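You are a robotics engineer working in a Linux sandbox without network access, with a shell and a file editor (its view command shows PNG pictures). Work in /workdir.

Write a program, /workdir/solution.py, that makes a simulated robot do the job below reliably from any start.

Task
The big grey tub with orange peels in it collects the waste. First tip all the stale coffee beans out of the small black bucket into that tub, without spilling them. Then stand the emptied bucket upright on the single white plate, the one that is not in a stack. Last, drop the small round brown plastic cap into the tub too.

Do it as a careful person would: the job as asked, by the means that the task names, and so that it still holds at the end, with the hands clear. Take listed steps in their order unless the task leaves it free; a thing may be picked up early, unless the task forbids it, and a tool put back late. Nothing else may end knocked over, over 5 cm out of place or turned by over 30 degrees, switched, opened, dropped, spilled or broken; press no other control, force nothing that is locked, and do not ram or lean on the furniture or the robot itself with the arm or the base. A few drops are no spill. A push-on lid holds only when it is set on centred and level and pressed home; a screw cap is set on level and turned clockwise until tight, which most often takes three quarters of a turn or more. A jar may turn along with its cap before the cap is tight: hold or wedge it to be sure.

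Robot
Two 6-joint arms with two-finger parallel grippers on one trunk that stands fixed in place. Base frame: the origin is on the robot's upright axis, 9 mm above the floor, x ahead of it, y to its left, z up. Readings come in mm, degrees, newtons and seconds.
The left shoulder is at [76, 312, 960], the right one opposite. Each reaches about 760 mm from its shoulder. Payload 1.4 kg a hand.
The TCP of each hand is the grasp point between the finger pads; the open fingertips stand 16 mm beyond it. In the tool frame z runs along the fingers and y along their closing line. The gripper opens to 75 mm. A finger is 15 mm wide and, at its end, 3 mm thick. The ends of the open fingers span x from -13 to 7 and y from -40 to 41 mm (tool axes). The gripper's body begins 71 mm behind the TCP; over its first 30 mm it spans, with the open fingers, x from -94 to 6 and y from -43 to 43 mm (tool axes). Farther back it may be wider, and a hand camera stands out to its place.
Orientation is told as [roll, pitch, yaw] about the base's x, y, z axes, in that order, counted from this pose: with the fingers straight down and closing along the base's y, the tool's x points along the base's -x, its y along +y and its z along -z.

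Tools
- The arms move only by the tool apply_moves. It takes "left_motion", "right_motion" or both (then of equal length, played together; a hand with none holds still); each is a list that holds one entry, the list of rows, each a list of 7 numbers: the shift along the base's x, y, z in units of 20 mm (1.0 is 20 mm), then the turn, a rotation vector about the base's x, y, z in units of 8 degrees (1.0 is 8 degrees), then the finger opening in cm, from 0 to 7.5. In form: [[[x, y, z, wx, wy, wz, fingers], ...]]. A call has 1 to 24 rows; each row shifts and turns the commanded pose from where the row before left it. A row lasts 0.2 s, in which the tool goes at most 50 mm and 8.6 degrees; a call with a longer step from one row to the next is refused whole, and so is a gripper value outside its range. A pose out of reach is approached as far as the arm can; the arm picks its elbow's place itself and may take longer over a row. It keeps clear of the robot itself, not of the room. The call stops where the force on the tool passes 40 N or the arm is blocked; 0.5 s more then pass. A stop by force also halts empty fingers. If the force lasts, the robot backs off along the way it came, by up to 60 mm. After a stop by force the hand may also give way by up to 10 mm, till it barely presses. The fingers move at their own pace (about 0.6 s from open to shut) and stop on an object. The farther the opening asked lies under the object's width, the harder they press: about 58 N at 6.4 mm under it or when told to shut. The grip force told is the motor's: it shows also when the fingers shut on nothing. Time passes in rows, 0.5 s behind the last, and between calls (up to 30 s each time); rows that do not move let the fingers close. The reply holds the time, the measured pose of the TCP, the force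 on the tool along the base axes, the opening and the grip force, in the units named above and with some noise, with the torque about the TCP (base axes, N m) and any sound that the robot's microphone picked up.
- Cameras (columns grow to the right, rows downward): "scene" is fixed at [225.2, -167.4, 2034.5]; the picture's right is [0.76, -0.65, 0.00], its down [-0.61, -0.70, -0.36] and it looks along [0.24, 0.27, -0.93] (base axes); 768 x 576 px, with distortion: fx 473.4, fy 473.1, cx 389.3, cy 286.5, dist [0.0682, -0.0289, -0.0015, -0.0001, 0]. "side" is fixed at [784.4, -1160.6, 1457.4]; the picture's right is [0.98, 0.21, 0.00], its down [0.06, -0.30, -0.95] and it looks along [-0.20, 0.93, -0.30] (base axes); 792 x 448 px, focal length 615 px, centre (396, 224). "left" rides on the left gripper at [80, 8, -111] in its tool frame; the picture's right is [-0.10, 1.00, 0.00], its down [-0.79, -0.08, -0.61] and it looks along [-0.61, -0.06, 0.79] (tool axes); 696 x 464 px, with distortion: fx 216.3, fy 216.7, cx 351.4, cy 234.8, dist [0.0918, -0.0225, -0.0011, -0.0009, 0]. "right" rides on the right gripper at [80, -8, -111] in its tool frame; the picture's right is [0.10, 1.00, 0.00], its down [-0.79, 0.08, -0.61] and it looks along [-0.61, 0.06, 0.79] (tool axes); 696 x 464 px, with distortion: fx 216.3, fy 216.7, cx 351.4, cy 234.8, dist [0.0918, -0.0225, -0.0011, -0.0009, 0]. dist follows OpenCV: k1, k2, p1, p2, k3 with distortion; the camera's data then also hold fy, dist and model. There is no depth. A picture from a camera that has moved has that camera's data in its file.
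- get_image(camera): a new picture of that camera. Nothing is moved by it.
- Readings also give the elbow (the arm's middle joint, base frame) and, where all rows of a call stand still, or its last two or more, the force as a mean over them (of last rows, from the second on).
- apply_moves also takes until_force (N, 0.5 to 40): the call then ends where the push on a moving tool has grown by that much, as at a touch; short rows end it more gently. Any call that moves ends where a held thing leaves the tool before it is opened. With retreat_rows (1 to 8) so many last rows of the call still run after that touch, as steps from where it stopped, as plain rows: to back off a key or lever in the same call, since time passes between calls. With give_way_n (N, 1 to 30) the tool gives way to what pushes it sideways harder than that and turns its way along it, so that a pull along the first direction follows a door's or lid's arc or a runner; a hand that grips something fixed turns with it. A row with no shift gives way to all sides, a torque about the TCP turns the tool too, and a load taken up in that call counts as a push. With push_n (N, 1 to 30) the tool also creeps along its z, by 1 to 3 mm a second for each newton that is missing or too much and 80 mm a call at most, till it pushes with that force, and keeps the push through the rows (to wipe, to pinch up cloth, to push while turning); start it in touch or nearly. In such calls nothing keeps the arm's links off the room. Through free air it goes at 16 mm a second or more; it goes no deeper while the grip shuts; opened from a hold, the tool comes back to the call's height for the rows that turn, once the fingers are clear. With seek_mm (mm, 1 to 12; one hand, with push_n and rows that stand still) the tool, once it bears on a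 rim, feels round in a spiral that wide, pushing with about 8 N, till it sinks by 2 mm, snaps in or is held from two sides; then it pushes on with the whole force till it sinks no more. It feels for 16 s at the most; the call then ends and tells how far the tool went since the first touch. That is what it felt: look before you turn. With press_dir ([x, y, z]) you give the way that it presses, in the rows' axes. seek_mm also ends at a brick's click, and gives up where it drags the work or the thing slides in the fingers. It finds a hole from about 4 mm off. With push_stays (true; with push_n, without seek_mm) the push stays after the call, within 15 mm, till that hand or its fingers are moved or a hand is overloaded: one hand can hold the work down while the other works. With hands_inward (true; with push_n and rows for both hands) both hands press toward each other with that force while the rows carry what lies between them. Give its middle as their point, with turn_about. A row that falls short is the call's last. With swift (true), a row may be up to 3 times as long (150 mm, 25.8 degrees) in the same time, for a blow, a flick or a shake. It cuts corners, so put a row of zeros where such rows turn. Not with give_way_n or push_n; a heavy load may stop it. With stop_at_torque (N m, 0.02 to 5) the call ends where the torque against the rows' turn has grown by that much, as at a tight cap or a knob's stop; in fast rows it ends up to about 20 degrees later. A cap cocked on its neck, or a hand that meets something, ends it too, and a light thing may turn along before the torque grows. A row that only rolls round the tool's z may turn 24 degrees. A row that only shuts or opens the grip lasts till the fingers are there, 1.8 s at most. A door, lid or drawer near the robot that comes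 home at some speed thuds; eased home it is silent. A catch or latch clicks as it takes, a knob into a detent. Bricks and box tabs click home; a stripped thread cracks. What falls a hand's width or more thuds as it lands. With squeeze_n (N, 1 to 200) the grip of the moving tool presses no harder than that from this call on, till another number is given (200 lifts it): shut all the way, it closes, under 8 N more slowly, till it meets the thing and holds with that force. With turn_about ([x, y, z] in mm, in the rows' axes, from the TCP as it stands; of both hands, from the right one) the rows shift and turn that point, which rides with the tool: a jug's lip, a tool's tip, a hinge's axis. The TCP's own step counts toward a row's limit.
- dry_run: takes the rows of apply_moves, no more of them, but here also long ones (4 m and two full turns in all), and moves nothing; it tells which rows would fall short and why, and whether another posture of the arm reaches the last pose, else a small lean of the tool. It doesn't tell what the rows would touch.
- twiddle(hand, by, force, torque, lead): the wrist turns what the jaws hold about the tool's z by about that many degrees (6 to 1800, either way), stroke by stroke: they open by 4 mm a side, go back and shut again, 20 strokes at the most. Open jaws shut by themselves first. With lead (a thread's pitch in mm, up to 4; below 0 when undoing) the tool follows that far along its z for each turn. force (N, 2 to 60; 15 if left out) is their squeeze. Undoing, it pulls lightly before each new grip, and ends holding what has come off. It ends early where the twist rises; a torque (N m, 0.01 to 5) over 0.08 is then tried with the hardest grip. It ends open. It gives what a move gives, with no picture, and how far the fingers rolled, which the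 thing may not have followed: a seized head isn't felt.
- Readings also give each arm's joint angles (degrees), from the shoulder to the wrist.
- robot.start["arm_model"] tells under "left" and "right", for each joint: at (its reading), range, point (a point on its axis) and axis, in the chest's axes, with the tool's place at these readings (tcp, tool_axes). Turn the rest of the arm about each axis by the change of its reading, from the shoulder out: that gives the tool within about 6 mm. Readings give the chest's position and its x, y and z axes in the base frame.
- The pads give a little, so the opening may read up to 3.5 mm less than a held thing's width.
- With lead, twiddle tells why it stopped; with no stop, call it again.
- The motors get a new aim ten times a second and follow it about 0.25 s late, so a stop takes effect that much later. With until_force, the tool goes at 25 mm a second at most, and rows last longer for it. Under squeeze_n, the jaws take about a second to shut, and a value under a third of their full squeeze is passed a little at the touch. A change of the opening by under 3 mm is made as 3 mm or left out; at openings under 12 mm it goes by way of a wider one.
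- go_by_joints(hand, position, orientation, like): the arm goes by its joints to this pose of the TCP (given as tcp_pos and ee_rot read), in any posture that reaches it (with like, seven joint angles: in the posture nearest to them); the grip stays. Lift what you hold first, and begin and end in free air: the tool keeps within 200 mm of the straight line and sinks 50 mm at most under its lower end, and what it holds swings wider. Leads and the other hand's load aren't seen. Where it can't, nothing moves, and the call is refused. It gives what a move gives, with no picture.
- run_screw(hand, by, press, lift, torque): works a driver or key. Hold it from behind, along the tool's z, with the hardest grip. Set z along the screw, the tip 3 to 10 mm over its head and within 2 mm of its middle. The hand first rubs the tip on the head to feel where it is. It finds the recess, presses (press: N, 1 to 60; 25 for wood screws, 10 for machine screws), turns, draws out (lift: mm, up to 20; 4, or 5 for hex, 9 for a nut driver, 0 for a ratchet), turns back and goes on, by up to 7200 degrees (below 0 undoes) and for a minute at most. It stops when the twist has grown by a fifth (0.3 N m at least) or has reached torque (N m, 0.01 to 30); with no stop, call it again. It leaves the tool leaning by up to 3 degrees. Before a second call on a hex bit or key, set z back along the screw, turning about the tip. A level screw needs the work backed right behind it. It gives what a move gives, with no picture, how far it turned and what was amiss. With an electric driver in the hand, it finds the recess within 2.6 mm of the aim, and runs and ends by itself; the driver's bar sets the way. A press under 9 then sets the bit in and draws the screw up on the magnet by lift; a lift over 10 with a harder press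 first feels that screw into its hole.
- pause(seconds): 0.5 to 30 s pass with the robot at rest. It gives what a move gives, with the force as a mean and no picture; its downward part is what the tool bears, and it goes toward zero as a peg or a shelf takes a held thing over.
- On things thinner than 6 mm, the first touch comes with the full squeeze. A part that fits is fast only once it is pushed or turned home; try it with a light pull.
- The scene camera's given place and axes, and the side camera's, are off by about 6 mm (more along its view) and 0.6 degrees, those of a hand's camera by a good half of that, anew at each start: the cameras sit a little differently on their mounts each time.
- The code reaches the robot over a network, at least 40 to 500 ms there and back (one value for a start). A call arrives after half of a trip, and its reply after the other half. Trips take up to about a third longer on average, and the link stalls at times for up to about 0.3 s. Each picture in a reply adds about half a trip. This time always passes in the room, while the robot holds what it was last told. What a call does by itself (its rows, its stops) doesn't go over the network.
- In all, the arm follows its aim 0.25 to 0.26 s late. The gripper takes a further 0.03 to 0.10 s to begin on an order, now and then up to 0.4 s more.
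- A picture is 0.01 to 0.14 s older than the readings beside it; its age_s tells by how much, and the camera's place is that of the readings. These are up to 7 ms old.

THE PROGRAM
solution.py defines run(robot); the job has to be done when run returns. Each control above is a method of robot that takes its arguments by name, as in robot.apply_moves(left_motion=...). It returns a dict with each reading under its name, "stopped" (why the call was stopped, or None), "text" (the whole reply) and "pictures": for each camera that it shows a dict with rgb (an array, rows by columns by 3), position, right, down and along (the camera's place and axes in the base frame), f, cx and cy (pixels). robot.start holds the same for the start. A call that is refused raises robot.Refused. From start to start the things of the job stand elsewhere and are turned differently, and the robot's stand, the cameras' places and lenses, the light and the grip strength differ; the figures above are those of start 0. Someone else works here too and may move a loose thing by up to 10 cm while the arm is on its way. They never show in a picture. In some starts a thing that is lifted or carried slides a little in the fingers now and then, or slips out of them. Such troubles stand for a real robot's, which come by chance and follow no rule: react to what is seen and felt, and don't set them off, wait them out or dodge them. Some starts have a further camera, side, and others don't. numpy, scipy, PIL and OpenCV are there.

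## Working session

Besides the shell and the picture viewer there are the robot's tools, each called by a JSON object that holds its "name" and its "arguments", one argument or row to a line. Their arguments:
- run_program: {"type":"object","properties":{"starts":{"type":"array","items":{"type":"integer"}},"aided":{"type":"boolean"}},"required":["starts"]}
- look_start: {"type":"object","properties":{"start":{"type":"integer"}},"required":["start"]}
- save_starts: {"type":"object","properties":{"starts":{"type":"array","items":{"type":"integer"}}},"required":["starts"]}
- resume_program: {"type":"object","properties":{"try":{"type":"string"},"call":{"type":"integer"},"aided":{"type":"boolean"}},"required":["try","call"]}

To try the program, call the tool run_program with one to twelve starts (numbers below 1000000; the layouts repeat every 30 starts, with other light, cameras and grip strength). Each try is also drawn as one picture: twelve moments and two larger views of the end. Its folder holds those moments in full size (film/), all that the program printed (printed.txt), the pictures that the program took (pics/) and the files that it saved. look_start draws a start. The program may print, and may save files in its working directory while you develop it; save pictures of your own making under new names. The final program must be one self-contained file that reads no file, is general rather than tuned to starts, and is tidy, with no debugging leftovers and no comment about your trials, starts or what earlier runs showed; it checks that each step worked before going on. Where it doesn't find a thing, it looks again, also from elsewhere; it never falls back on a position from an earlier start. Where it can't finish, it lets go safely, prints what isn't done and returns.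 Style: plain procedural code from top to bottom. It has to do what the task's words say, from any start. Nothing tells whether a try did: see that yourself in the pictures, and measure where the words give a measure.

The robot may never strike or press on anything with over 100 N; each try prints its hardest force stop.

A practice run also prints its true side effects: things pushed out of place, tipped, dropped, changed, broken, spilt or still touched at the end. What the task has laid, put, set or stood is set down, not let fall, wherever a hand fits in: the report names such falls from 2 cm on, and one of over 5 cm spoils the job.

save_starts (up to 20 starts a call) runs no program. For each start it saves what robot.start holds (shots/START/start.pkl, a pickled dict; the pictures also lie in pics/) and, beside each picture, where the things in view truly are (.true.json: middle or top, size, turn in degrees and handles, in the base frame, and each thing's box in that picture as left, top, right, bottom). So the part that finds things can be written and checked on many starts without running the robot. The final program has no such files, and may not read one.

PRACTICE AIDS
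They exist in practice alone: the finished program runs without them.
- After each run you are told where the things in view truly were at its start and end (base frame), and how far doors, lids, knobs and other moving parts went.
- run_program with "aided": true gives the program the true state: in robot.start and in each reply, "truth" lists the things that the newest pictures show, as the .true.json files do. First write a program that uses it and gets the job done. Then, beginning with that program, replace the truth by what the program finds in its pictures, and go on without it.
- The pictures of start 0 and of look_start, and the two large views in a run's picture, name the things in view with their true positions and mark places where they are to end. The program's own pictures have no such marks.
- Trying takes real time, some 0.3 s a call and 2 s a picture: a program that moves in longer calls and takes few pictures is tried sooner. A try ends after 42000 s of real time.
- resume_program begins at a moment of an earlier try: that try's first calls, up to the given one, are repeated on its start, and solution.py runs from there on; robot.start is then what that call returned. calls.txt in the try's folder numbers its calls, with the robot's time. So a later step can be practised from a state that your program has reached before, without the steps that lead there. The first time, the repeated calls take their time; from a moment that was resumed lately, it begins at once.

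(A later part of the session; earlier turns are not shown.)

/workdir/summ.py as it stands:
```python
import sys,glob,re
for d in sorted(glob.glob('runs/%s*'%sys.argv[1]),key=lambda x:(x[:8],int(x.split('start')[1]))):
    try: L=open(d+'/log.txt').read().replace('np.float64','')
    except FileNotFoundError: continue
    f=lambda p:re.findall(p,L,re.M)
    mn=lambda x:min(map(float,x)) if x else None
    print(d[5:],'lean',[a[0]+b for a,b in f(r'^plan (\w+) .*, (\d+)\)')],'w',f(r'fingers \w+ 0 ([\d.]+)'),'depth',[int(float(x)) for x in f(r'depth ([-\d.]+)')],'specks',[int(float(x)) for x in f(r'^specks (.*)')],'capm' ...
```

{"name": "run_program", "arguments": {
  "starts": [238,232,226,229,230,215,224,204,206,210,217,228],
  "aided": true
}}

```text
start 238: the program ran to its end; ended at 247 s after 139 calls; force stops 0; side effects: none; picture: runs/024_start238/film.png
truly, at the start (base frame, mm): table bin middle [684.0, -48.0, 948.0], turned -77.0 degrees; bussing tub middle [726.0, 333.0, 969.0], turned -10.0 degrees; breakfast plate middle [536.0, -315.0, 900.0], turned 77.0 degrees; lid middle [527.0, 25.0, 898.0], turned 83.0 degrees; squeezed orange peel middle [630.0, 339.0, 907.0], turned -10.0 degrees; clean bench fourth drawer middle [570.0, -575.0, 756.0], slid to 0.0 (shut 0.0, open 350.0); squeezed orange peel middle [729.0, 352.0, 907.0], turned 30.0 degrees; clean bench third drawer middle [634.0, -29.0, 756.0], slid to 0.0 (shut 0.0, open 350.0); water-spotted glass middle [752.0, -309.0, 933.0], turned 83.0 degrees
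truly, at the end (base frame, mm): table bin middle [538.0, -321.0, 956.0], turned -98.0 degrees; bussing tub middle [726.0, 333.0, 969.0], turned -10.0 degrees; breakfast plate middle [536.0, -315.0, 900.0], turned 77.0 degrees; lid middle [759.0, 310.0, 920.0], turned 95.0 degrees
truly, parts that move: clean bench fourth drawer slides from 0 (shut) to 350 (open) mm: 0 at the start, 0 to 0 on the way, 0 at the end; clean bench third drawer slides from 0 (shut) to 350 (open) mm: 0 at the start, 0 to 0 on the way, 0 at the end; glass polisher switch turns from -11 (shut) to 11 (open) degrees: -11 at the start, -11 to -11 on the way, -11 at the end; polisher brush turns from 0 (shut) to 360 (open) degrees: 0 at the start, 0 to 0 on the way, 0 at the end
Done.

start 232: the program ran to its end; ended at 172 s after 72 calls; force stops 0; side effects: table bin tipped; table bin was dropped, not set down; picture: runs/024_start232/film.png
truly, at the start (base frame, mm): table bin middle [665.0, -13.0, 931.0], turned 173.0 degrees; bussing tub middle [754.0, 254.0, 952.0], turned 173.0 degrees; breakfast plate middle [556.0, -211.0, 883.0], turned 64.0 degrees; lid middle [542.0, -13.0, 881.0], turned 83.0 degrees; clean bench third drawer middle [644.0, -109.0, 739.0], slid to 0.0 (shut 0.0, open 350.0); squeezed orange peel middle [661.0, 275.0, 890.0], turned -107.0 degrees; juice glass middle [773.0, -299.0, 916.0], turned 83.0 degrees; water-spotted glass middle [763.0, -389.0, 916.0], turned 83.0 degrees; clean bench fourth drawer middle [581.0, -656.0, 739.0], slid to 0.0 (shut 0.0, open 350.0); clean bench second drawer middle [708.0, 437.0, 739.0], slid to 0.0 (shut 0.0, open 350.0)
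truly, at the end (base frame, mm): table bin middle [676.0, -39.0, 930.0], turned 160.0 degrees; bussing tub middle [754.0, 254.0, 952.0], turned 173.0 degrees; breakfast plate middle [556.0, -211.0, 883.0], turned 64.0 degrees; lid middle [542.0, -13.0, 881.0], turned 83.0 degrees
truly, parts that move: clean bench third drawer slides from 0 (shut) to 350 (open) mm: 0 at the start, 0 to 0 on the way, 0 at the end; clean bench fourth drawer slides from 0 (shut) to 350 (open) mm: 0 at the start, 0 to 0 on the way, 0 at the end; clean bench second drawer slides from 0 (shut) to 350 (open) mm: 0 at the start, 0 to 0 on the way, 0 at the end
Setback: stopped in row 10 (left hand): the held thing left the tool; the commanded pose is now the measured one
Setback: the left hand does not see the bucket where it should be
Setback: the left hand does not see the bucket where it should be
Setback: the left hand does not get at the bucket
Setback: the left hand does not see the bucket where it should be
Setback: the left hand does not see the bucket where it should be
Not done: the beans are not in the tub; the bucket is not on the plate; the cap is not in the tub

start 226: the program ran to its end; ended at 309 s after 152 calls; force stops 0; side effects: none; picture: runs/024_start226/film.png
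truly, at the start (base frame, mm): table bin middle [589.0, -122.0, 934.0], turned 93.0 degrees; bussing tub middle [595.0, 184.0, 955.0], turned 1.0 degrees; breakfast plate middle [486.0, -339.0, 887.0], turned 93.0 degrees; lid middle [433.0, -112.0, 884.0], turned 85.0 degrees; clean bench second drawer middle [590.0, 401.0, 742.0], slid to 0.0 (shut 0.0, open 350.0); squeezed orange peel middle [500.0, 172.0, 894.0], turned 1.0 degrees; squeezed orange peel middle [595.0, 204.0, 894.0], turned 41.0 degrees; clean bench third drawer middle [544.0, -147.0, 742.0], slid to 0.0 (shut 0.0, open 350.0); juice glass middle [678.0, -333.0, 919.0], turned 85.0 degrees; water-spotted glass middle [671.0, -423.0, 919.0], turned 85.0 degrees; squeezed orange peel middle [690.0, 175.0, 894.0], turned 81.0 degrees
truly, at the end (base frame, mm): table bin middle [492.0, -339.0, 942.0], turned 59.0 degrees; bussing tub middle [590.0, 175.0, 955.0], turned 4.0 degrees; breakfast plate middle [486.0, -339.0, 887.0], turned 93.0 degrees; lid middle [537.0, 146.0, 902.0], turned 136.0 degrees
truly, parts that move: clean bench second drawer slides from 0 (shut) to 350 (open) mm: 0 at the start, 0 to 0 on the way, 0 at the end; clean bench third drawer slides from 0 (shut) to 350 (open) mm: 0 at the start, 0 to 0 on the way, 0 at the end; glass polisher switch turns from -11 (shut) to 11 (open) degrees: -11 at the start, -11 to -11 on the way, -11 at the end; clean bench fourth drawer slides from 0 (shut) to 350 (open) mm: 0 at the start, 0 to 0 on the way, 0 at the end; polisher brush turns from 0 (shut) to 360 (open) degrees: 0 at the start, 0 to 0 on the way, 0 at the end
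Setback: the bucket is no longer where it was
Done.

start 229: the program ran to its end; ended at 316 s after 158 calls; force stops 0; side effects: none; picture: runs/024_start229/film.png
truly, at the start (base frame, mm): table bin middle [606.0, -117.0, 936.0], turned 86.0 degrees; bussing tub middle [585.0, 201.0, 957.0], turned 169.0 degrees; breakfast plate middle [464.0, -344.0, 889.0], turned -108.0 degrees; lid middle [456.0, -106.0, 886.0], turned 86.0 degrees; clean bench third drawer middle [530.0, -106.0, 745.0], slid to 0.0 (shut 0.0, open 350.0); squeezed orange peel middle [493.0, 230.0, 896.0], turned -111.0 degrees; juice glass middle [667.0, -291.0, 922.0], turned 86.0 degrees; water-spotted glass middle [661.0, -381.0, 922.0], turned 86.0 degrees; clean bench second drawer middle [570.0, 442.0, 745.0], slid to 0.0 (shut 0.0, open 350.0)
truly, at the end (base frame, mm): table bin middle [463.0, -340.0, 945.0], turned -5.0 degrees; bussing tub middle [585.0, 201.0, 957.0], turned 169.0 degrees; breakfast plate middle [464.0, -344.0, 889.0], turned -108.0 degrees; lid middle [581.0, 211.0, 913.0], turned 95.0 degrees
truly, parts that move: clean bench third drawer slides from 0 (shut) to 350 (open) mm: 0 at the start, 0 to 0 on the way, 0 at the end; clean bench second drawer slides from 0 (shut) to 350 (open) mm: 0 at the start, 0 to 0 on the way, 0 at the end; glass polisher switch turns from -11 (shut) to 11 (open) degrees: -11 at the start, -11 to -11 on the way, -11 at the end; eighth double wall unit light button slides from 0 (shut) to 2 (open) mm: -0 at the start, -0 to -0 on the way, -0 at the end; polisher brush turns from 0 (shut) to 360 (open) degrees: 0 at the start, 0 to 0 on the way, 0 at the end
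Setback: stopped in row 6 (left hand): the held thing left the tool; the commanded pose is now the measured one
Done.

start 230: the program ran to its end; ended at 259 s after 143 calls; force stops 0; side effects: none; picture: runs/024_start230/film.png
truly, at the start (base frame, mm): table bin middle [634.0, -47.0, 930.0], turned 78.0 degrees; bussing tub middle [661.0, 227.0, 951.0], turned 174.0 degrees; breakfast plate middle [511.0, -294.0, 882.0], turned -68.0 degrees; lid middle [450.0, -42.0, 880.0], turned 84.0 degrees; squeezed orange peel middle [567.0, 247.0, 889.0], turned -106.0 degrees; clean bench third drawer middle [557.0, -104.0, 738.0], slid to 0.0 (shut 0.0, open 350.0); clean bench second drawer middle [617.0, 443.0, 738.0], slid to 0.0 (shut 0.0, open 350.0); water-spotted glass middle [677.0, -382.0, 915.0], turned 84.0 degrees; juice glass middle [687.0, -293.0, 915.0], turned 84.0 degrees; squeezed orange peel middle [658.0, 207.0, 889.0], turned -146.0 degrees; clean bench fourth drawer middle [497.0, -650.0, 738.0], slid to 0.0 (shut 0.0, open 350.0)
truly, at the end (base frame, mm): table bin middle [511.0, -289.0, 938.0], turned 56.0 degrees; bussing tub middle [661.0, 227.0, 951.0], turned 174.0 degrees; breakfast plate middle [511.0, -294.0, 882.0], turned -68.0 degrees; lid middle [721.0, 154.0, 888.0], turned 63.0 degrees
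truly, parts that move: clean bench third drawer slides from 0 (shut) to 350 (open) mm: 0 at the start, 0 to 0 on the way, 0 at the end; clean bench second drawer slides from 0 (shut) to 350 (open) mm: 0 at the start, 0 to 0 on the way, 0 at the end; clean bench fourth drawer slides from 0 (shut) to 350 (open) mm: 0 at the start, 0 to 0 on the way, 0 at the end; glass polisher switch turns from -11 (shut) to 11 (open) degrees: -11 at the start, -11 to -11 on the way, -11 at the end; polisher brush turns from 0 (shut) to 360 (open) degrees: 0 at the start, 0 to 0 on the way, 0 at the end
Done.

start 215: the program ran to its end; ended at 297 s after 130 calls; force stops 0; side effects: none; picture: runs/024_start215/film.png
truly, at the start (base frame, mm): table bin middle [590.0, -9.0, 934.0], turned -89.0 degrees; bussing tub middle [594.0, 390.0, 955.0], turned -71.0 degrees; breakfast plate middle [506.0, -291.0, 887.0], turned 36.0 degrees; lid middle [457.0, 32.0, 884.0], turned 94.0 degrees; squeezed orange peel middle [615.0, 297.0, 894.0], turned 9.0 degrees; squeezed orange peel middle [553.0, 476.0, 894.0], turned -71.0 degrees; clean bench third drawer middle [566.0, 92.0, 742.0], slid to 0.0 (shut 0.0, open 350.0); squeezed orange peel middle [613.0, 396.0, 894.0], turned -31.0 degrees; clean bench fourth drawer middle [604.0, -457.0, 742.0], slid to 0.0 (shut 0.0, open 350.0); glass polisher switch middle [726.0, -408.0, 934.0], turned to -11.0 degrees (shut -11.0, open 11.0)
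truly, at the end (base frame, mm): table bin middle [509.0, -290.0, 942.0], turned -104.0 degrees; bussing tub middle [594.0, 390.0, 955.0], turned -71.0 degrees; breakfast plate middle [506.0, -291.0, 887.0], turned 36.0 degrees; lid middle [667.0, 390.0, 888.0], turned 125.0 degrees; squeezed orange peel middle [553.0, 476.0, 894.0], turned -71.0 degrees
truly, parts that move: clean bench third drawer slides from 0 (shut) to 350 (open) mm: 0 at the start, 0 to 0 on the way, 0 at the end; clean bench fourth drawer slides from 0 (shut) to 350 (open) mm: 0 at the start, 0 to 0 on the way, 0 at the end; glass polisher switch turns from -11 (shut) to 11 (open) degrees: -11 at the start, -11 to -11 on the way, -11 at the end; dishwasher switch turns from -11 (shut) to 11 (open) degrees: -11 at the start, -11 to -11 on the way, -11 at the end; eighth double wall unit light button slides from 0 (shut) to 2 (open) mm: -0 at the start, -0 to -0 on the way, -0 at the end; polisher brush turns from 0 (shut) to 360 (open) degrees: 0 at the start, 0 to 0 on the way, 0 at the end; clean bench second drawer slides from 0 (shut) to 350 (open) mm: 0 at the start, 0 to 0 on the way, 0 at the end
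Setback: stopped in row 9 (left hand): the held thing left the tool; the commanded pose is now the measured one
Done.

start 224: the program ran to its end; ended at 272 s after 130 calls; force stops 0; side effects: none; picture: runs/024_start224/film.png
truly, at the start (base frame, mm): table bin middle [528.0, -44.0, 934.0], turned 90.0 degrees; bussing tub middle [555.0, 283.0, 955.0], turned -86.0 degrees; breakfast plate middle [472.0, -255.0, 887.0], turned -105.0 degrees; lid middle [378.0, -43.0, 884.0], turned 90.0 degrees; squeezed orange peel middle [538.0, 377.0, 894.0], turned -86.0 degrees; water-spotted glass middle [671.0, -304.0, 920.0], turned 90.0 degrees; clean bench third drawer middle [523.0, -39.0, 743.0], slid to 0.0 (shut 0.0, open 350.0); juice glass middle [671.0, -214.0, 920.0], turned 90.0 degrees; clean bench fourth drawer middle [518.0, -589.0, 743.0], slid to 0.0 (shut 0.0, open 350.0); squeezed orange peel middle [575.0, 284.0, 894.0], turned -46.0 degrees; clean bench second drawer middle [528.0, 511.0, 743.0], slid to 0.0 (shut 0.0, open 350.0); glass polisher switch middle [644.0, -550.0, 935.0], turned to -11.0 degrees (shut -11.0, open 11.0); squeezed orange peel middle [551.0, 187.0, 894.0], turned -6.0 degrees
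truly, at the end (base frame, mm): table bin middle [478.0, -257.0, 943.0], turned 27.0 degrees; bussing tub middle [555.0, 283.0, 955.0], turned -86.0 degrees; breakfast plate middle [472.0, -255.0, 887.0], turned -105.0 degrees; lid middle [651.0, 277.0, 893.0], turned -1.0 degrees; squeezed orange peel middle [538.0, 377.0, 894.0], turned -86.0 degrees
truly, parts that move: clean bench third drawer slides from 0 (shut) to 350 (open) mm: 0 at the start, 0 to 0 on the way, 0 at the end; clean bench fourth drawer slides from 0 (shut) to 350 (open) mm: 0 at the start, 0 to 0 on the way, 0 at the end; clean bench second drawer slides from 0 (shut) to 350 (open) mm: 0 at the start, 0 to 0 on the way, 0 at the end; glass polisher switch turns from -11 (shut) to 11 (open) degrees: -11 at the start, -11 to -11 on the way, -11 at the end; polisher brush turns from 0 (shut) to 360 (open) degrees: 0 at the start, 0 to 0 on the way, 0 at the end
Setback: stopped in row 5 (left hand): the held thing left the tool; the commanded pose is now the measured one
Done.

start 204: the program ran to its end; ended at 197 s after 112 calls; force stops 0; side effects: none; picture: runs/024_start204/film.png
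truly, at the start (base frame, mm): table bin middle [608.0, 29.0, 938.0], turned 60.0 degrees; bussing tub middle [622.0, 345.0, 959.0], turned -2.0 degrees; breakfast plate middle [467.0, -215.0, 890.0], turned -134.0 degrees; lid middle [473.0, 53.0, 888.0], turned 84.0 degrees; squeezed orange peel middle [527.0, 339.0, 897.0], turned -2.0 degrees; clean bench fourth drawer middle [497.0, -497.0, 746.0], slid to 0.0 (shut 0.0, open 350.0); water-spotted glass middle [675.0, -227.0, 923.0], turned 84.0 degrees; glass polisher switch middle [626.0, -470.0, 938.0], turned to -11.0 degrees (shut -11.0, open 11.0); juice glass middle [684.0, -138.0, 923.0], turned 84.0 degrees; squeezed orange peel middle [623.0, 365.0, 897.0], turned 38.0 degrees; clean bench third drawer middle [552.0, 50.0, 746.0], slid to 0.0 (shut 0.0, open 350.0)
truly, at the end (base frame, mm): table bin middle [478.0, -207.0, 946.0], turned 22.0 degrees; bussing tub middle [622.0, 345.0, 959.0], turned -2.0 degrees; breakfast plate middle [467.0, -215.0, 890.0], turned -134.0 degrees; lid middle [626.0, 317.0, 911.0], turned 119.0 degrees; squeezed orange peel middle [527.0, 339.0, 897.0], turned -2.0 degrees; dishwasher switch middle [255.0, -910.0, 1203.0], turned to -11.0 degrees (shut -11.0, open 11.0); glass polisher switch middle [626.0, -470.0, 938.0], turned to -11.0 degrees (shut -11.0, open 11.0)
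truly, parts that move: clean bench fourth drawer slides from 0 (shut) to 350 (open) mm: 0 at the start, 0 to 0 on the way, 0 at the end; glass polisher switch turns from -11 (shut) to 11 (open) degrees: -11 at the start, -11 to -11 on the way, -11 at the end; clean bench third drawer slides from 0 (shut) to 350 (open) mm: 0 at the start, 0 to 0 on the way, 0 at the end; polisher brush turns from 0 (shut) to 360 (open) degrees: 0 at the start, 0 to 0 on the way, 0 at the end; dishwasher switch turns from -11 (shut) to 11 (open) degrees: -11 at the start, -11 to -11 on the way, -11 at the end
Done.

start 206: the program ran to its end; ended at 206 s after 110 calls; force stops 0; side effects: none; picture: runs/024_start206/film.png
truly, at the start (base frame, mm): table bin middle [593.0, -22.0, 941.0], turned -1.0 degrees; bussing tub middle [662.0, 249.0, 962.0], turned -179.0 degrees; breakfast plate middle [441.0, -240.0, 893.0], turned 89.0 degrees; lid middle [486.0, -43.0, 891.0], turned 91.0 degrees; clean bench third drawer middle [562.0, -37.0, 749.0], slid to 0.0 (shut 0.0, open 350.0); squeezed orange peel middle [567.0, 258.0, 900.0], turned -99.0 degrees; juice glass middle [714.0, -210.0, 926.0], turned 91.0 degrees; water-spotted glass middle [715.0, -300.0, 926.0], turned 91.0 degrees; clean bench second drawer middle [555.0, 513.0, 749.0], slid to 0.0 (shut 0.0, open 350.0)
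truly, at the end (base frame, mm): table bin middle [446.0, -234.0, 949.0], turned -29.0 degrees; bussing tub middle [662.0, 249.0, 962.0], turned -179.0 degrees; breakfast plate middle [441.0, -240.0, 893.0], turned 89.0 degrees; lid middle [687.0, 255.0, 919.0], turned 132.0 degrees
truly, parts that move: clean bench third drawer slides from 0 (shut) to 350 (open) mm: 0 at the start, 0 to 0 on the way, 0 at the end; clean bench second drawer slides from 0 (shut) to 350 (open) mm: 0 at the start, 0 to 0 on the way, 0 at the end; eighth double wall unit light button slides from 0 (shut) to 2 (open) mm: -0 at the start, -0 to -0 on the way, -0 at the end; glass polisher switch turns from -11 (shut) to 11 (open) degrees: -11 at the start, -11 to -11 on the way, -11 at the end
Done.

start 210: the program ran to its end; ended at 232 s after 112 calls; force stops 0; side effects: none; picture: runs/024_start210/film.png
truly, at the start (base frame, mm): table bin middle [611.0, 59.0, 929.0], turned 104.0 degrees; bussing tub middle [620.0, 341.0, 950.0], turned 179.0 degrees; breakfast plate middle [512.0, -237.0, 882.0], turned 86.0 degrees; lid middle [436.0, 53.0, 879.0], turned 89.0 degrees; squeezed orange peel middle [525.0, 352.0, 889.0], turned -101.0 degrees; water-spotted glass middle [694.0, -288.0, 914.0], turned 89.0 degrees; clean bench fourth drawer middle [541.0, -572.0, 737.0], slid to 0.0 (shut 0.0, open 350.0); clean bench third drawer middle [548.0, -22.0, 737.0], slid to 0.0 (shut 0.0, open 350.0); juice glass middle [696.0, -198.0, 914.0], turned 89.0 degrees; glass polisher switch middle [666.0, -534.0, 929.0], turned to -11.0 degrees (shut -11.0, open 11.0); squeezed orange peel middle [619.0, 321.0, 889.0], turned -141.0 degrees; clean bench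 second drawer middle [555.0, 528.0, 737.0], slid to 0.0 (shut 0.0, open 350.0)
truly, at the end (base frame, mm): table bin middle [516.0, -231.0, 938.0], turned 60.0 degrees; bussing tub middle [620.0, 341.0, 950.0], turned 179.0 degrees; breakfast plate middle [512.0, -237.0, 882.0], turned 86.0 degrees; lid middle [692.0, 413.0, 886.0], turned 165.0 degrees; squeezed orange peel middle [525.0, 352.0, 889.0], turned -101.0 degrees
truly, parts that move: clean bench fourth drawer slides from 0 (shut) to 350 (open) mm: 0 at the start, 0 to 0 on the way, 0 at the end; clean bench third drawer slides from 0 (shut) to 350 (open) mm: 0 at the start, 0 to 0 on the way, 0 at the end; glass polisher switch turns from -11 (shut) to 11 (open) degrees: -11 at the start, -11 to -11 on the way, -11 at the end; clean bench second drawer slides from 0 (shut) to 350 (open) mm: 0 at the start, 0 to 0 on the way, 0 at the end; polisher brush turns from 0 (shut) to 360 (open) degrees: 0 at the start, 0 to 0 on the way, 0 at the end
Done.

start 217: the program ran to its end; ended at 236 s after 111 calls; force stops 0; side effects: none; picture: runs/024_start217/film.png
truly, at the start (base frame, mm): table bin middle [608.0, -31.0, 943.0], turned -177.0 degrees; bussing tub middle [563.0, 247.0, 964.0], turned -178.0 degrees; breakfast plate middle [475.0, -289.0, 896.0], turned -64.0 degrees; lid middle [421.0, -39.0, 893.0], turned 93.0 degrees; squeezed orange peel middle [467.0, 254.0, 903.0], turned -98.0 degrees; clean bench fourth drawer middle [556.0, -529.0, 752.0], slid to 0.0 (shut 0.0, open 350.0); water-spotted glass middle [693.0, -236.0, 928.0], turned 93.0 degrees; clean bench second drawer middle [507.0, 570.0, 752.0], slid to 0.0 (shut 0.0, open 350.0);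 clean bench third drawer middle [532.0, 21.0, 752.0], slid to 0.0 (shut 0.0, open 350.0); juice glass middle [689.0, -147.0, 928.0], turned 93.0 degrees; glass polisher switch middle [679.0, -483.0, 943.0], turned to -11.0 degrees (shut -11.0, open 11.0); squeezed orange peel middle [563.0, 227.0, 903.0], turned -138.0 degrees
truly, at the end (base frame, mm): table bin middle [472.0, -288.0, 952.0], turned 145.0 degrees; bussing tub middle [563.0, 247.0, 964.0], turned -178.0 degrees; breakfast plate middle [475.0, -289.0, 896.0], turned -64.0 degrees; lid middle [589.0, 256.0, 916.0], turned 120.0 degrees; squeezed orange peel middle [467.0, 254.0, 903.0], turned -98.0 degrees
truly, parts that move: clean bench fourth drawer slides from 0 (shut) to 350 (open) mm: 0 at the start, 0 to 0 on the way, 0 at the end; clean bench second drawer slides from 0 (shut) to 350 (open) mm: 0 at the start, 0 to 0 on the way, 0 at the end; clean bench third drawer slides from 0 (shut) to 350 (open) mm: 0 at the start, 0 to 0 on the way, 0 at the end; glass polisher switch turns from -11 (shut) to 11 (open) degrees: -11 at the start, -11 to -11 on the way, -11 at the end; polisher brush turns from 0 (shut) to 360 (open) degrees: 0 at the start, 0 to 0 on the way, 0 at the end
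Done.

start 228: the program ran to its end; ended at 197 s after 110 calls; force stops 0; side effects: none; picture: runs/024_start228/film.png
truly, at the start (base frame, mm): table bin middle [589.0, -39.0, 949.0], turned 12.0 degrees; bussing tub middle [599.0, 291.0, 970.0], turned -175.0 degrees; breakfast plate middle [434.0, -273.0, 902.0], turned -145.0 degrees; lid middle [456.0, -15.0, 899.0], turned 85.0 degrees; squeezed orange peel middle [503.0, 294.0, 908.0], turned -95.0 degrees; squeezed orange peel middle [600.0, 271.0, 908.0], turned -135.0 degrees; clean bench fourth drawer middle [485.0, -564.0, 757.0], slid to 0.0 (shut 0.0, open 350.0); glass polisher switch middle [613.0, -535.0, 949.0], turned to -11.0 degrees (shut -11.0, open 11.0); squeezed orange peel middle [692.0, 309.0, 908.0], turned -175.0 degrees
truly, at the end (base frame, mm): table bin middle [435.0, -267.0, 957.0], turned -20.0 degrees; bussing tub middle [599.0, 291.0, 970.0], turned -175.0 degrees; breakfast plate middle [434.0, -273.0, 902.0], turned -145.0 degrees; lid middle [643.0, 345.0, 910.0], turned 152.0 degrees; squeezed orange peel middle [503.0, 294.0, 908.0], turned -95.0 degrees; glass polisher switch middle [613.0, -535.0, 949.0], turned to -11.0 degrees (shut -11.0, open 11.0)
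truly, parts that move: clean bench fourth drawer slides from 0 (shut) to 350 (open) mm: 0 at the start, 0 to 0 on the way, 0 at the end; glass polisher switch turns from -11 (shut) to 11 (open) degrees: -11 at the start, -11 to -11 on the way, -11 at the end; clean bench third drawer slides from 0 (shut) to 350 (open) mm: 0 at the start, 0 to 0 on the way, 0 at the end; polisher brush turns from 0 (shut) to 360 (open) degrees: 0 at the start, 0 to 0 on the way, 0 at the end; clean bench second drawer slides from 0 (shut) to 350 (open) mm: 0 at the start, 0 to 0 on the way, 0 at the end
Done.
```

```bash
cd /workdir && python3 summ.py 024; grep -h "^again" runs/024*/log.txt | cut -c1-110
```

```text
024_start204 lean ['l54', 'r50'] w ['11.3', '5.2', '38.6', '0.0'] depth [28, 29, 29, 28, 34, 34] specks [1268, 9968, 9924, 9324] capm ['0.35', '0.34'] bm 0.58 pl 0.49 oor 0 t 197.2
024_start206 lean ['l57', 'r45'] w ['5.1', '4.3', '38.3', '0.0'] depth [31, 30, 28, 20, 24, 24] specks [1028, 9468, 9820, 9544] capm ['0.36', '0.32'] bm 0.27 pl 0.39 oor 0 t 205.9
024_start210 lean ['l54', 'r50'] w ['11.8', '4.1', '38.4', '0.0'] depth [27, 25, 24, 26, 28, 23] specks [1332, 10476, 10520, 11276] capm ['0.35', '0.34'] bm 0.51 pl 0.46 oor 0 t 231.4
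024_start215 lean ['l54', 'l54', 'r45'] w ['12.2', '5.4', '10.9', '38.1', '1.0'] depth [33, 27, 30, 31, 31, 29, 26] specks [856, 880, 8536, 8636, 8916] capm ['0.35', '0.34'] bm 0.38 pl 0.3 oor 0 t 295.7
024_start217 lean ['l54', 'r50'] w ['10.7', '4.2', '38.4', '0.0'] depth [32, 29, 30, 30, 25, 24] specks [620, 8888, 8720, 8552] capm ['0.36', '0.34'] bm 0.49 pl 0.5 oor 0 t 235.4
024_start224 lean ['l54', 'l54', 'r45'] w ['12.2', '4.2', '11.2', '38.4', '0.0'] depth [27, 29, 30, 14, 5, 27, 27] specks [1388, 1432, 12184, 11976, 12980] capm ['0.35', '0.34'] bm 0.42 pl 0.38 oor 0 t 271.8
024_start226 lean ['r45', 'l54', 'r45', 'r45'] w ['10.9', '11.0', '8.6', '36.6', '0.0'] depth [31, 33, 33, 32, 34, 25, 24] specks [1376, 9980, 9916, 9908, 10328] capm ['0.31', '0.27'] bm 0.59 pl 0.52 oor 8 t 307.9
024_start228 lean ['l54', 'r45'] w ['8.2', '8.8', '38.4', '0.0'] depth [28, 28, 29, 31, 28, 28] specks [1348, 9852, 10024, 11504] capm ['0.36', '0.34'] bm 0.48 pl 0.34 oor 0 t 196.7
024_start229 lean ['r45', 'l57', 'l60', 'r45'] w ['10.5', '12.6', '4.4', '7.6', '38.2', '0.6'] depth [22, 29, 28, 23, 23, 26, 26, 26] specks [536, 532, 9136, 9076, 8952] capm ['0.31', '0.28'] bm 0.44 pl 0.4 oor 0 t 315.7
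024_start230 lean ['r54', 'l54', 'r45'] w ['4.3', '12.4', '4.3', '38.1', '0.6'] depth [25, 32, 31, 32, 31, 24, 22] specks [436, 10936, 10864, 11388] capm ['0.34', '0.33'] bm 0.56 pl 0.55 oor 0 t 258.4
024_start232 lean ['l63', 'l54', 'l54', 'l54', 'l54'] w ['9.4'] depth [25] specks [492, 468, 544, 500, 552, 540, 504] capm [] bm 0.24 pl 0.96 oor 0 t 171.7
024_start238 lean ['r63', 'l54', 'r45'] w ['14.8', '8.8', '8.2', '39.2', '0.0'] depth [27, 32, 32, 32, 33, 28, 28] specks [1084, 10512, 10464, 9932] capm ['0.34', '0.32'] bm 0.5 pl 0.43 oor 0 t 247.3
again [610.  52. 998.] [610.  50. 998.] ('bucket', 0.7367063760757446) [ -0.9 -36.4  21.1]
again [576.  14. 998.] [576.  12. 998.] ('bucket', 0.7008002996444702) [  0.7 -18.6   2.2]
again [598. -30. 998.] [598. -30. 998.] ('bucket', 0.8063920140266418) [-3.7  9.8 10. ]
again [588. -48. 998.] [588. -46. 998.] ('bucket', 0.6758214831352234) [-3.7 13.5  6.2]
again [604.  60. 998.] [606.  62. 998.] ('bucket', 0.7667545676231384) [ 11.8   3.8 -12.7]
again [558.  56. 998.] [556.  44. 998.] ('bucket', 0.6670920252799988) [  4.8 -10.  -21.8]
again [588. -10. 998.] [590. -10. 998.] ('bucket', 0.7794507741928101) [-6.1 -2.4  4.8]
again [544. -82. 998.] [546. -84. 998.] ('bucket', 0.687402606010437) [-6.1 -4.9  5.2]
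again [542. -78. 998.] [544. -84. 998.] ('bucket', 0.6667605638504028) [ 8.  -3.3 -7.5]
again [592. -14. 998.] [594. -14. 998.] ('bucket', 0.5466386079788208) [ 20.9 -14.2   2.3]
again [582.  -6. 998.] [582.  -8. 998.] ('bucket', 0.5749499797821045) [ 10.2 -17.5  14.3]
again [540. -34. 998.] [540. -32. 998.] ('bucket', 0.8420104384422302) [-11.2 -15.   -4.4]
again [ 542. -102.  998.] [ 542. -104.  998.] ('bucket', 0.6836529970169067) [-12.3 -13.9  -3.4]
again [478. -84. 998.] [486. -74. 998.] ('bucket', 0.7059944868087769) [ -9.8 -14.8 -15.3]
again [ 584. -118.  998.] [ 584. -118.  998.] ('bucket', 0.6387665867805481) [ 3.6 -3.3 -0.1]
again [ 514. -116.  998.] [ 514. -118.  998.] ('bucket', 0.6176332235336304) [  6.1 -15.4  11.1]
again [ 524. -190.  998.] [ 526. -194.  998.] ('bucket', 0.7005527019500732) [ 1.9 -0.6 -0.2]
again [604. -50. 998.] [600. -56. 998.] ('bucket', 0.7239129543304443) [-15.9  15.7  18.1]
again [602. -52. 998.] [598. -56. 998.] ('bucket', 0.6813199520111084) [ 7.8 11.2 22.2]
again [ 622. -128.  998.] [ 620. -128.  998.] ('bucket', 0.46174323558807373) [-19.9  19.8   1.7]
again [ 562. -124.  998.] [ 558. -122.  998.] ('bucket', 0.5997956991195679) [-12.2   7.8  -1.9]
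again [ 520. -190.  998.] [ 526. -190.  998.] ('bucket', 0.6627663373947144) [-15.8   7.5   1.1]
again [ 524. -180.  998.] [ 522. -182.  998.] ('bucket', 0.5718766450881958) [-17.2  18.5   0.9]
again [644. -46. 998.] [646. -46. 998.] ('bucket', 0.6991175413131714) [-11.8   0.9   0.7]
again [544. -48. 998.] [544. -46. 998.] ('bucket', 0.5405530333518982) [-14.1 -11.1  -3.2]
again [550. -54. 998.] [550. -54. 998.] ('bucket', 0.6041483283042908) [-9.3  2.7 -0.9]
again [668.   6. 998.] [668.   4. 998.] ('bucket', 0.5691658854484558) [ -0.8 -21.   -2.1]
again [676. -54. 998.] [686. -42. 998.] ('bucket', 0.5712485909461975) [  0.2 -15.4   3. ]
again [554. -48. 998.] [544. -56. 998.] ('bucket', 0.7146825790405273) [ 5.1 -8.  15.3]
again [542. -58. 998.] [540. -52. 998.] ('bucket', 0.5553925633430481) [ 8.8 -7.8  3.6]
```

```bash
cd /workdir && ls && ls -d */ | head -50 && wc -l src/*.py && ls runs 2>/dev/null | tail -30
```

```text
build.py
crop.py
dbg1.py
e1.py
e2.py
e3.py
e4.py
e5.py
e6.py
e7.py
ed.py
exp1.py
exp2.py
exp3.py
fits.py
inside.py
kin0.py
lib0.py
mont.py
ortho.py
pics
runs
sheet.py
shots
solution.py
src
src_bak2
start0
stray.py
summ.py
t_cap.py
t_drop.py
t_fit.py
t_in.py
t_look.py
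t_look2.py
t_plan.py
t_plate.py
t_prof.py
t_scene.py
t_side.py
t_start.py
tab.py
util.py
v
pics/
runs/
shots/
src/
src_bak2/
start0/
v/
   86 src/a_head.py
  167 src/b_scene.py
   80 src/c_hand.py
  205 src/d_plan.py
  226 src/e_move.py
  297 src/f_job.py
   40 src/z_dev.py
 1101 total
018_start38
018_start40
018_start44
018_start52
018_start55
018_start59
021_start202
021_start209
021_start223
021_start238
022_start202
022_start209
022_start220
022_start223
022_start238
023_start209
023_start223
023_start238
024_start204
024_start206
024_start210
024_start215
024_start217
024_start224
024_start226
024_start228
024_start229
024_start230
024_start232
024_start238
```

```bash
cd /workdir && cat src/f_job.py
```

```text
# ---------------------------------------------------------------- handling the bucket

def check_hold(job, hand):
    if sight_hold(job, hand) < 12:
        raise Trouble("the bucket has slid to the fingertips")


def approach_bucket(job, hand, heading, lean):
    """Bring the open fingers down astride the bucket's wall by the hand's camera; returns its rim and axes."""
    rim, axes = job.bucket + job.shift[hand], np.eye(3)
    job.opening[hand] = OPEN_FOR_WALL
    reach_out(job, hand, raised(wall_grip(rim, heading, lean), 80, 125))
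    for spread, least_match, back, up, within in ((22, 0.42, 25, 60, 9), (10, 0.38, 0, 22, 8), (6, 0.33, 0, 15, 7)):
        expected = rim
        rim, axes = sight_bucket(job, hand, rim, axes, spread, 3.5, least_match)
        if apart(rim, expected) > 12 + 1.3 * spread:
            # Up to the size of the cameras' errors, the difference may be theirs.
            job.shift[hand] = np.clip(rim - job.bucket, -20, 20)
            raise Trouble("the bucket is no longer where it was")
        # A slight tilt is an error of this hand's readings; a greater one means that the bucket is propped up.
        propped = tilt_of(axes) > 9
        grip = wall_grip(rim, heading, lean, axes if propped else np.eye(3))
        settle(job, hand, raised(grip, back, up), within, 15)
    ease_down(job, hand, grip)
    if not propped:
        job.plumb[hand] = axes[:, 2] @ turn("z", heading)
    return rim, axes


def pick_bucket(job, hand):
    """Pinch the bucket's wall and lift it a little."""
    plan = plan_wall_grip(job, hand, job.bucket)
    if plan is None:
        raise Trouble(f"the {hand} hand does not get at the bucket")
    print("plan", hand, plan)  # DEV
    rim, axes = approach_bucket(job, hand, *plan)
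    # Seen by both cameras, the standing bucket shows how this hand's readings are shifted against the scene.
    seen = find_bucket(take_picture(job, "scene"), WORKTOP, job.bucket)
    print("again", seen, job.bucket, LOG[-1], rim - job.bucket)  # DEV
    if seen is not None:
        job.bucket = min(job.bucket, seen, key=lambda place: apart(place, rim))
    job.shift[hand] = rim - job.bucket
    set_fingers(job, hand, 0, squeeze_n=200)
    if not 1.5 < width_of(job, hand) < 18:
        raise Trouble("the fingers do not shut cleanly on the bucket's wall")
    tcp, tool = job.pickup = pose_of(job, hand)
    job.load[hand], job.hold = "bucket", ((rim - tcp) @ tool, tool.T @ axes)
    settle(job, hand, carried(hand, job.pickup, job.hold, rim[2] - BUCKET_HEIGHT + 25), 10, 8)
    check_hold(job, hand)


def standing_pose(job, hand, place):
    """Pose that stands the held bucket at a place. It can always go back the way it was picked up."""
    pose = plan_standing(job, hand, place)
    if pose is None and apart(place, job.bucket) > 1:
        raise Trouble(f"the {hand} hand does not reach the bucket's place")
    return pose or job.pickup


def hover(job, hand, place):
    """Carry the bucket at its present height to above a place, then down to just over it."""
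    pose = standing_pose(job, hand, place)
    low = place[2] + job.shift[hand][2] - BUCKET_HEIGHT + 40
    high = max(bucket_points(pose_of(job, hand), job.hold)[:, 2].min(), low + 10)
    way = [carried(hand, pose, job.hold, height) for height in np.arange(high, low, -60)]
    move(job, hand, [carried(hand, pose_of(job, hand), job.hold, high)] + way, 18, 4)
    settle(job, hand, carried(hand, pose, job.hold, low), 6)


def stand_bucket(job, hand, place):
    """Set the hovering bucket down, let go and draw back. The soft arm slides it a little forward as it bears."""
    touch_down(job, hand, raised(standing_pose(job, hand, place), 3, 0))
    set_fingers(job, hand, 34)
    job.load[hand], job.bucket = None, place
    pose = pose_of(job, hand)
    move(job, hand, [raised(pose, 22, 60), raised(pose, 85, 135)], 15)


def set_aside(job, hand, taker):
    """Stand the held bucket on the worktop, within reach of the hand that takes it next."""
    place = free_place(job, hand, taker)
    hover(job, hand, place)
    stand_bucket(job, hand, place)


def fetch_bucket(job, hand):
    """Pick up the bucket; where it stands too far off for a deep pinch, the other hand first brings it nearer."""
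    other = "right" if hand == "left" else "left"
    lean, other_lean = ((plan_wall_grip(job, h, job.bucket) or (0, 90))[1] for h in (hand, other))
    if lean > 64 and other_lean < lean - 5:
        pick_bucket(job, other)
        set_aside(job, other, hand)
        park(job, other)
        survey(job)
    pick_bucket(job, hand)


# ---------------------------------------------------------------- handling the cap

def check_cap_held(job, hand):
    if not 12 < width_of(job, hand) < 46:
        raise Trouble("the cap is not in the fingers")


def pick_cap(job):
    """Grip the cap gently and lift it above the tub's rim; returns the hand that has it."""
    hand, heading, lean = plan_cap_grip(job)
    print("cap plan", hand, heading, lean)  # DEV
    top = np.append(job.cap[:2], WORKTOP + CAP_HEIGHT) + job.shift[hand]
    job.opening[hand] = OPEN_FOR_CAP
    job.cap_way = cap_way(top, heading, lean)
    reach_out(job, hand, job.cap_way[0])
    for spread, back, up in ((12, 20, 55), (6, 0, 30)):
        settle(job, hand, raised(job.cap_way[2], back, up), 6, 20)
        top = sight_cap(job, hand, top, spread)
        job.cap_way = cap_way(top, heading, lean)
    touch_down(job, hand, job.cap_way[2])
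    set_fingers(job, hand, 0, squeeze_n=20)
    check_cap_held(job, hand)
    job.load[hand] = "cap"
    for pose in job.cap_way[1::-1]:
        move(job, hand, [pose], 20)
        check_cap_held(job, hand)
    return hand


def release_cap(job, hand):
    """Open the fingers, and shake them till they shut on nothing: the light cap can cling to a pad."""
    for _ in range(4):
        if width_of(job, hand) < 8:
            break
        set_fingers(job, hand, OPEN_FOR_CAP)
        shake(job, hand)
        job.reading = job.robot.pause(seconds=3)
        dev_reply(job, hand)  # DEV
        set_fingers(job, hand, 0)
    else:
        raise Trouble("the cap does not leave the fingers")
    set_fingers(job, hand, OPEN_FOR_WALL)
    job.load[hand], job.cap_dropped = None, over_tub(job, hand, 0)


# ---------------------------------------------------------------- the job

def tip_beans(job):
    """Empty the bucket over the tub and stand it where the right hand can take it."""
    fetch_bucket(job, "left")
    height = job.tub["rim"][2] + job.shift["left"][2] + 40
    lifted = pose_of(job, "left")
    move(job, "left", [carried("left", lifted, job.hold, h) for h in (height - 110, height - 55, height)], 20, 4)
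    check_hold(job, "left")
    note_things(job, take_picture(job, "scene"), ["tub"])
    move(job, "left", plan_tipping(job)[:1], 20, 4)
    check_hold(job, "left")
    upright, *tilted = plan_tipping(job)
    way_back = [upright]
    try:
        for pose in tilted:
            move(job, "left", [pose], 10, 2.5)
            way_back.insert(0, raised(pose, 0, 10))
        shake(job, "left")
        job.tipped = tilt_of(pose_of(job, "left")[1] @ job.hold[1]) > 120
        print("tilt", tilt_of(pose_of(job, "left")[1] @ job.hold[1]))  # DEV
    finally:
        move(job, "left", way_back, 20, 5)
    settle(job, "left", upright, 10, 20)
    sight_hold(job, "left")
    note_things(job, take_picture(job, "scene"), ["plate", "cap"])
    set_aside(job, "left", "right")


def bucket_to_plate(job):
    """Stand the bucket on the plate, once the scene camera shows it hovering over the plate's middle."""
    fetch_bucket(job, "right")
    place = np.append(job.plate[:2], WORKTOP + PLATE_FLOOR + BUCKET_HEIGHT)
    for _ in range(3):
        hover(job, "right", place)
        sight_hold(job, "right")
        picture = take_picture(job, "scene")
        tcp, axes = pose_of(job, "right")
        rim = tcp + axes @ job.hold[0] - job.shift["right"]
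        seen_rim = find_bucket(picture, rim[2] - BUCKET_HEIGHT, rim)
        print("hover rim", rim, seen_rim, LOG[-1])  # DEV
        if seen_rim is not None and apart(seen_rim, rim) < 45:
            job.shift["right"] += rim - seen_rim
        seen_plate = find_plate(picture, WORKTOP, job.plate, rim)
        dev_found(job, "plate", seen_plate)  # DEV
        if seen_plate is not None:
            job.plate, place[:2] = seen_plate, seen_plate[:2]
        if apart(place, rim) < 15:
            break
    stand_bucket(job, "right", place)


def drop_cap(job):
    """Carry the cap into the tub and let it go there."""
    hand = pick_cap(job)
    note_things(job, take_picture(job, "scene"), ["tub"])
    way = plan_drop(job, hand)
    if way is None:
        raise Trouble("the tub is out of reach for the cap")
    move(job, hand, way[:1], 22)
    move(job, hand, way[1:], 14)
    release_cap(job, hand)
    take_picture(job, hand)  # DEV
    move(job, hand, way[:1])


def clear_hands(job):
    """Put down what is held, open both hands and take them out of the way."""
    for hand in ARM_BASE:
        holding = width_of(job, hand) > 1.5
        if job.load[hand] == "bucket" and holding:
            set_aside(job, hand, hand)
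        if job.load[hand] == "cap":
            if holding and not over_tub(job, hand, 50):
                move(job, hand, job.cap_way, 15)
            release_cap(job, hand)
        job.load[hand] = None
        if job.opening[hand] < 30:
            set_fingers(job, hand, np.clip(width_of(job, hand) + 25, OPEN_FOR_WALL, 75))
        park(job, hand)


def let_go(job, hand):
    """Last resort for a hand that is still loaded: lower it where it is till it bears, and open it."""
    with suppress(Trouble):
        send(job, hand, [np.append(-10 * UP, np.zeros(3))] * 24, until_force=20)
    with suppress(Trouble):
        set_fingers(job, hand, min(width_of(job, hand) + 30, 75))
        park(job, hand)


def steps_done(job):
    """How many of the three steps hold, as seen with the hands out of the way."""
    picture = survey(job)
    specks = speckled_area(picture, job.tub)
    print("specks", specks)  # DEV
    if job.bare_tub is None:
        job.bare_tub = specks
    job.beans_seen |= job.tipped and specks > job.bare_tub + 1500
    if not job.beans_seen:
        return 0
    # The bucket may hide the plate that it stands on.
    if "plate" in job.unseen and apart(job.plate, job.bucket) > 35:
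        look_again(job, ["plate"])
    on_plate = find_bucket(picture, WORKTOP + PLATE_FLOOR, job.plate)
    print("onplate", on_plate, job.plate)  # DEV
    if on_plate is None or apart(on_plate, job.plate) > (35 if job.cap_dropped else 18):
        return 1
    if "cap" in job.unseen and job.cap_dropped:
        return 3
    if "cap" in job.unseen:
        look_again(job, ["cap"])
    return 2


def take_stock(job):
    """Clear the hands and count the steps that hold; None if that fails time and again."""
    for _ in range(4):
        try:
            clear_hands(job)
            return steps_done(job)
        except Trouble as trouble:
            print("Setback:", trouble)
    return None


def run(robot):
    job = SimpleNamespace(
        robot=robot, reading=robot.start,
        # For each hand: the opening asked of it, what it holds, and its readings' shift and tilt against the scene.
        opening=dict.fromkeys(ARM_BASE, OPEN_FOR_WALL), load=dict.fromkeys(ARM_BASE),
        shift={hand: np.zeros(3) for hand in ARM_BASE}, plumb=dict.fromkeys(ARM_BASE, UP),
        # How the bucket sits in the fingers, and the poses in which bucket and cap were picked up.
        hold=None, pickup=None, cap_way=None,
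        # Where the things were last seen, and what has been achieved.
        tub=None, bucket=None, plate=None, cap=None, glasses=None, unseen=[],
        bare_tub=None, tipped=False, beans_seen=False, cap_dropped=False)
    steps = (tip_beans, bucket_to_plate, drop_cap)
    open_points = ("the beans are not in the tub", "the bucket is not on the plate", "the cap is not in the tub")
    done, attempts = 0, [0, 0, 0]
    while (stock := take_stock(job)) is not None:
        done = stock
        if done == len(steps) or attempts[done] == ATTEMPTS_PER_STEP:
            break
        attempts[done] += 1
        try:
            steps[done](job)
        except Trouble as trouble:
            print("Setback:", trouble)
    for hand in ARM_BASE:
        if job.load[hand]:
            let_go(job, hand)
    print("Not done: " + "; ".join(open_points[done:]) if done < len(steps) else "Done.")
```

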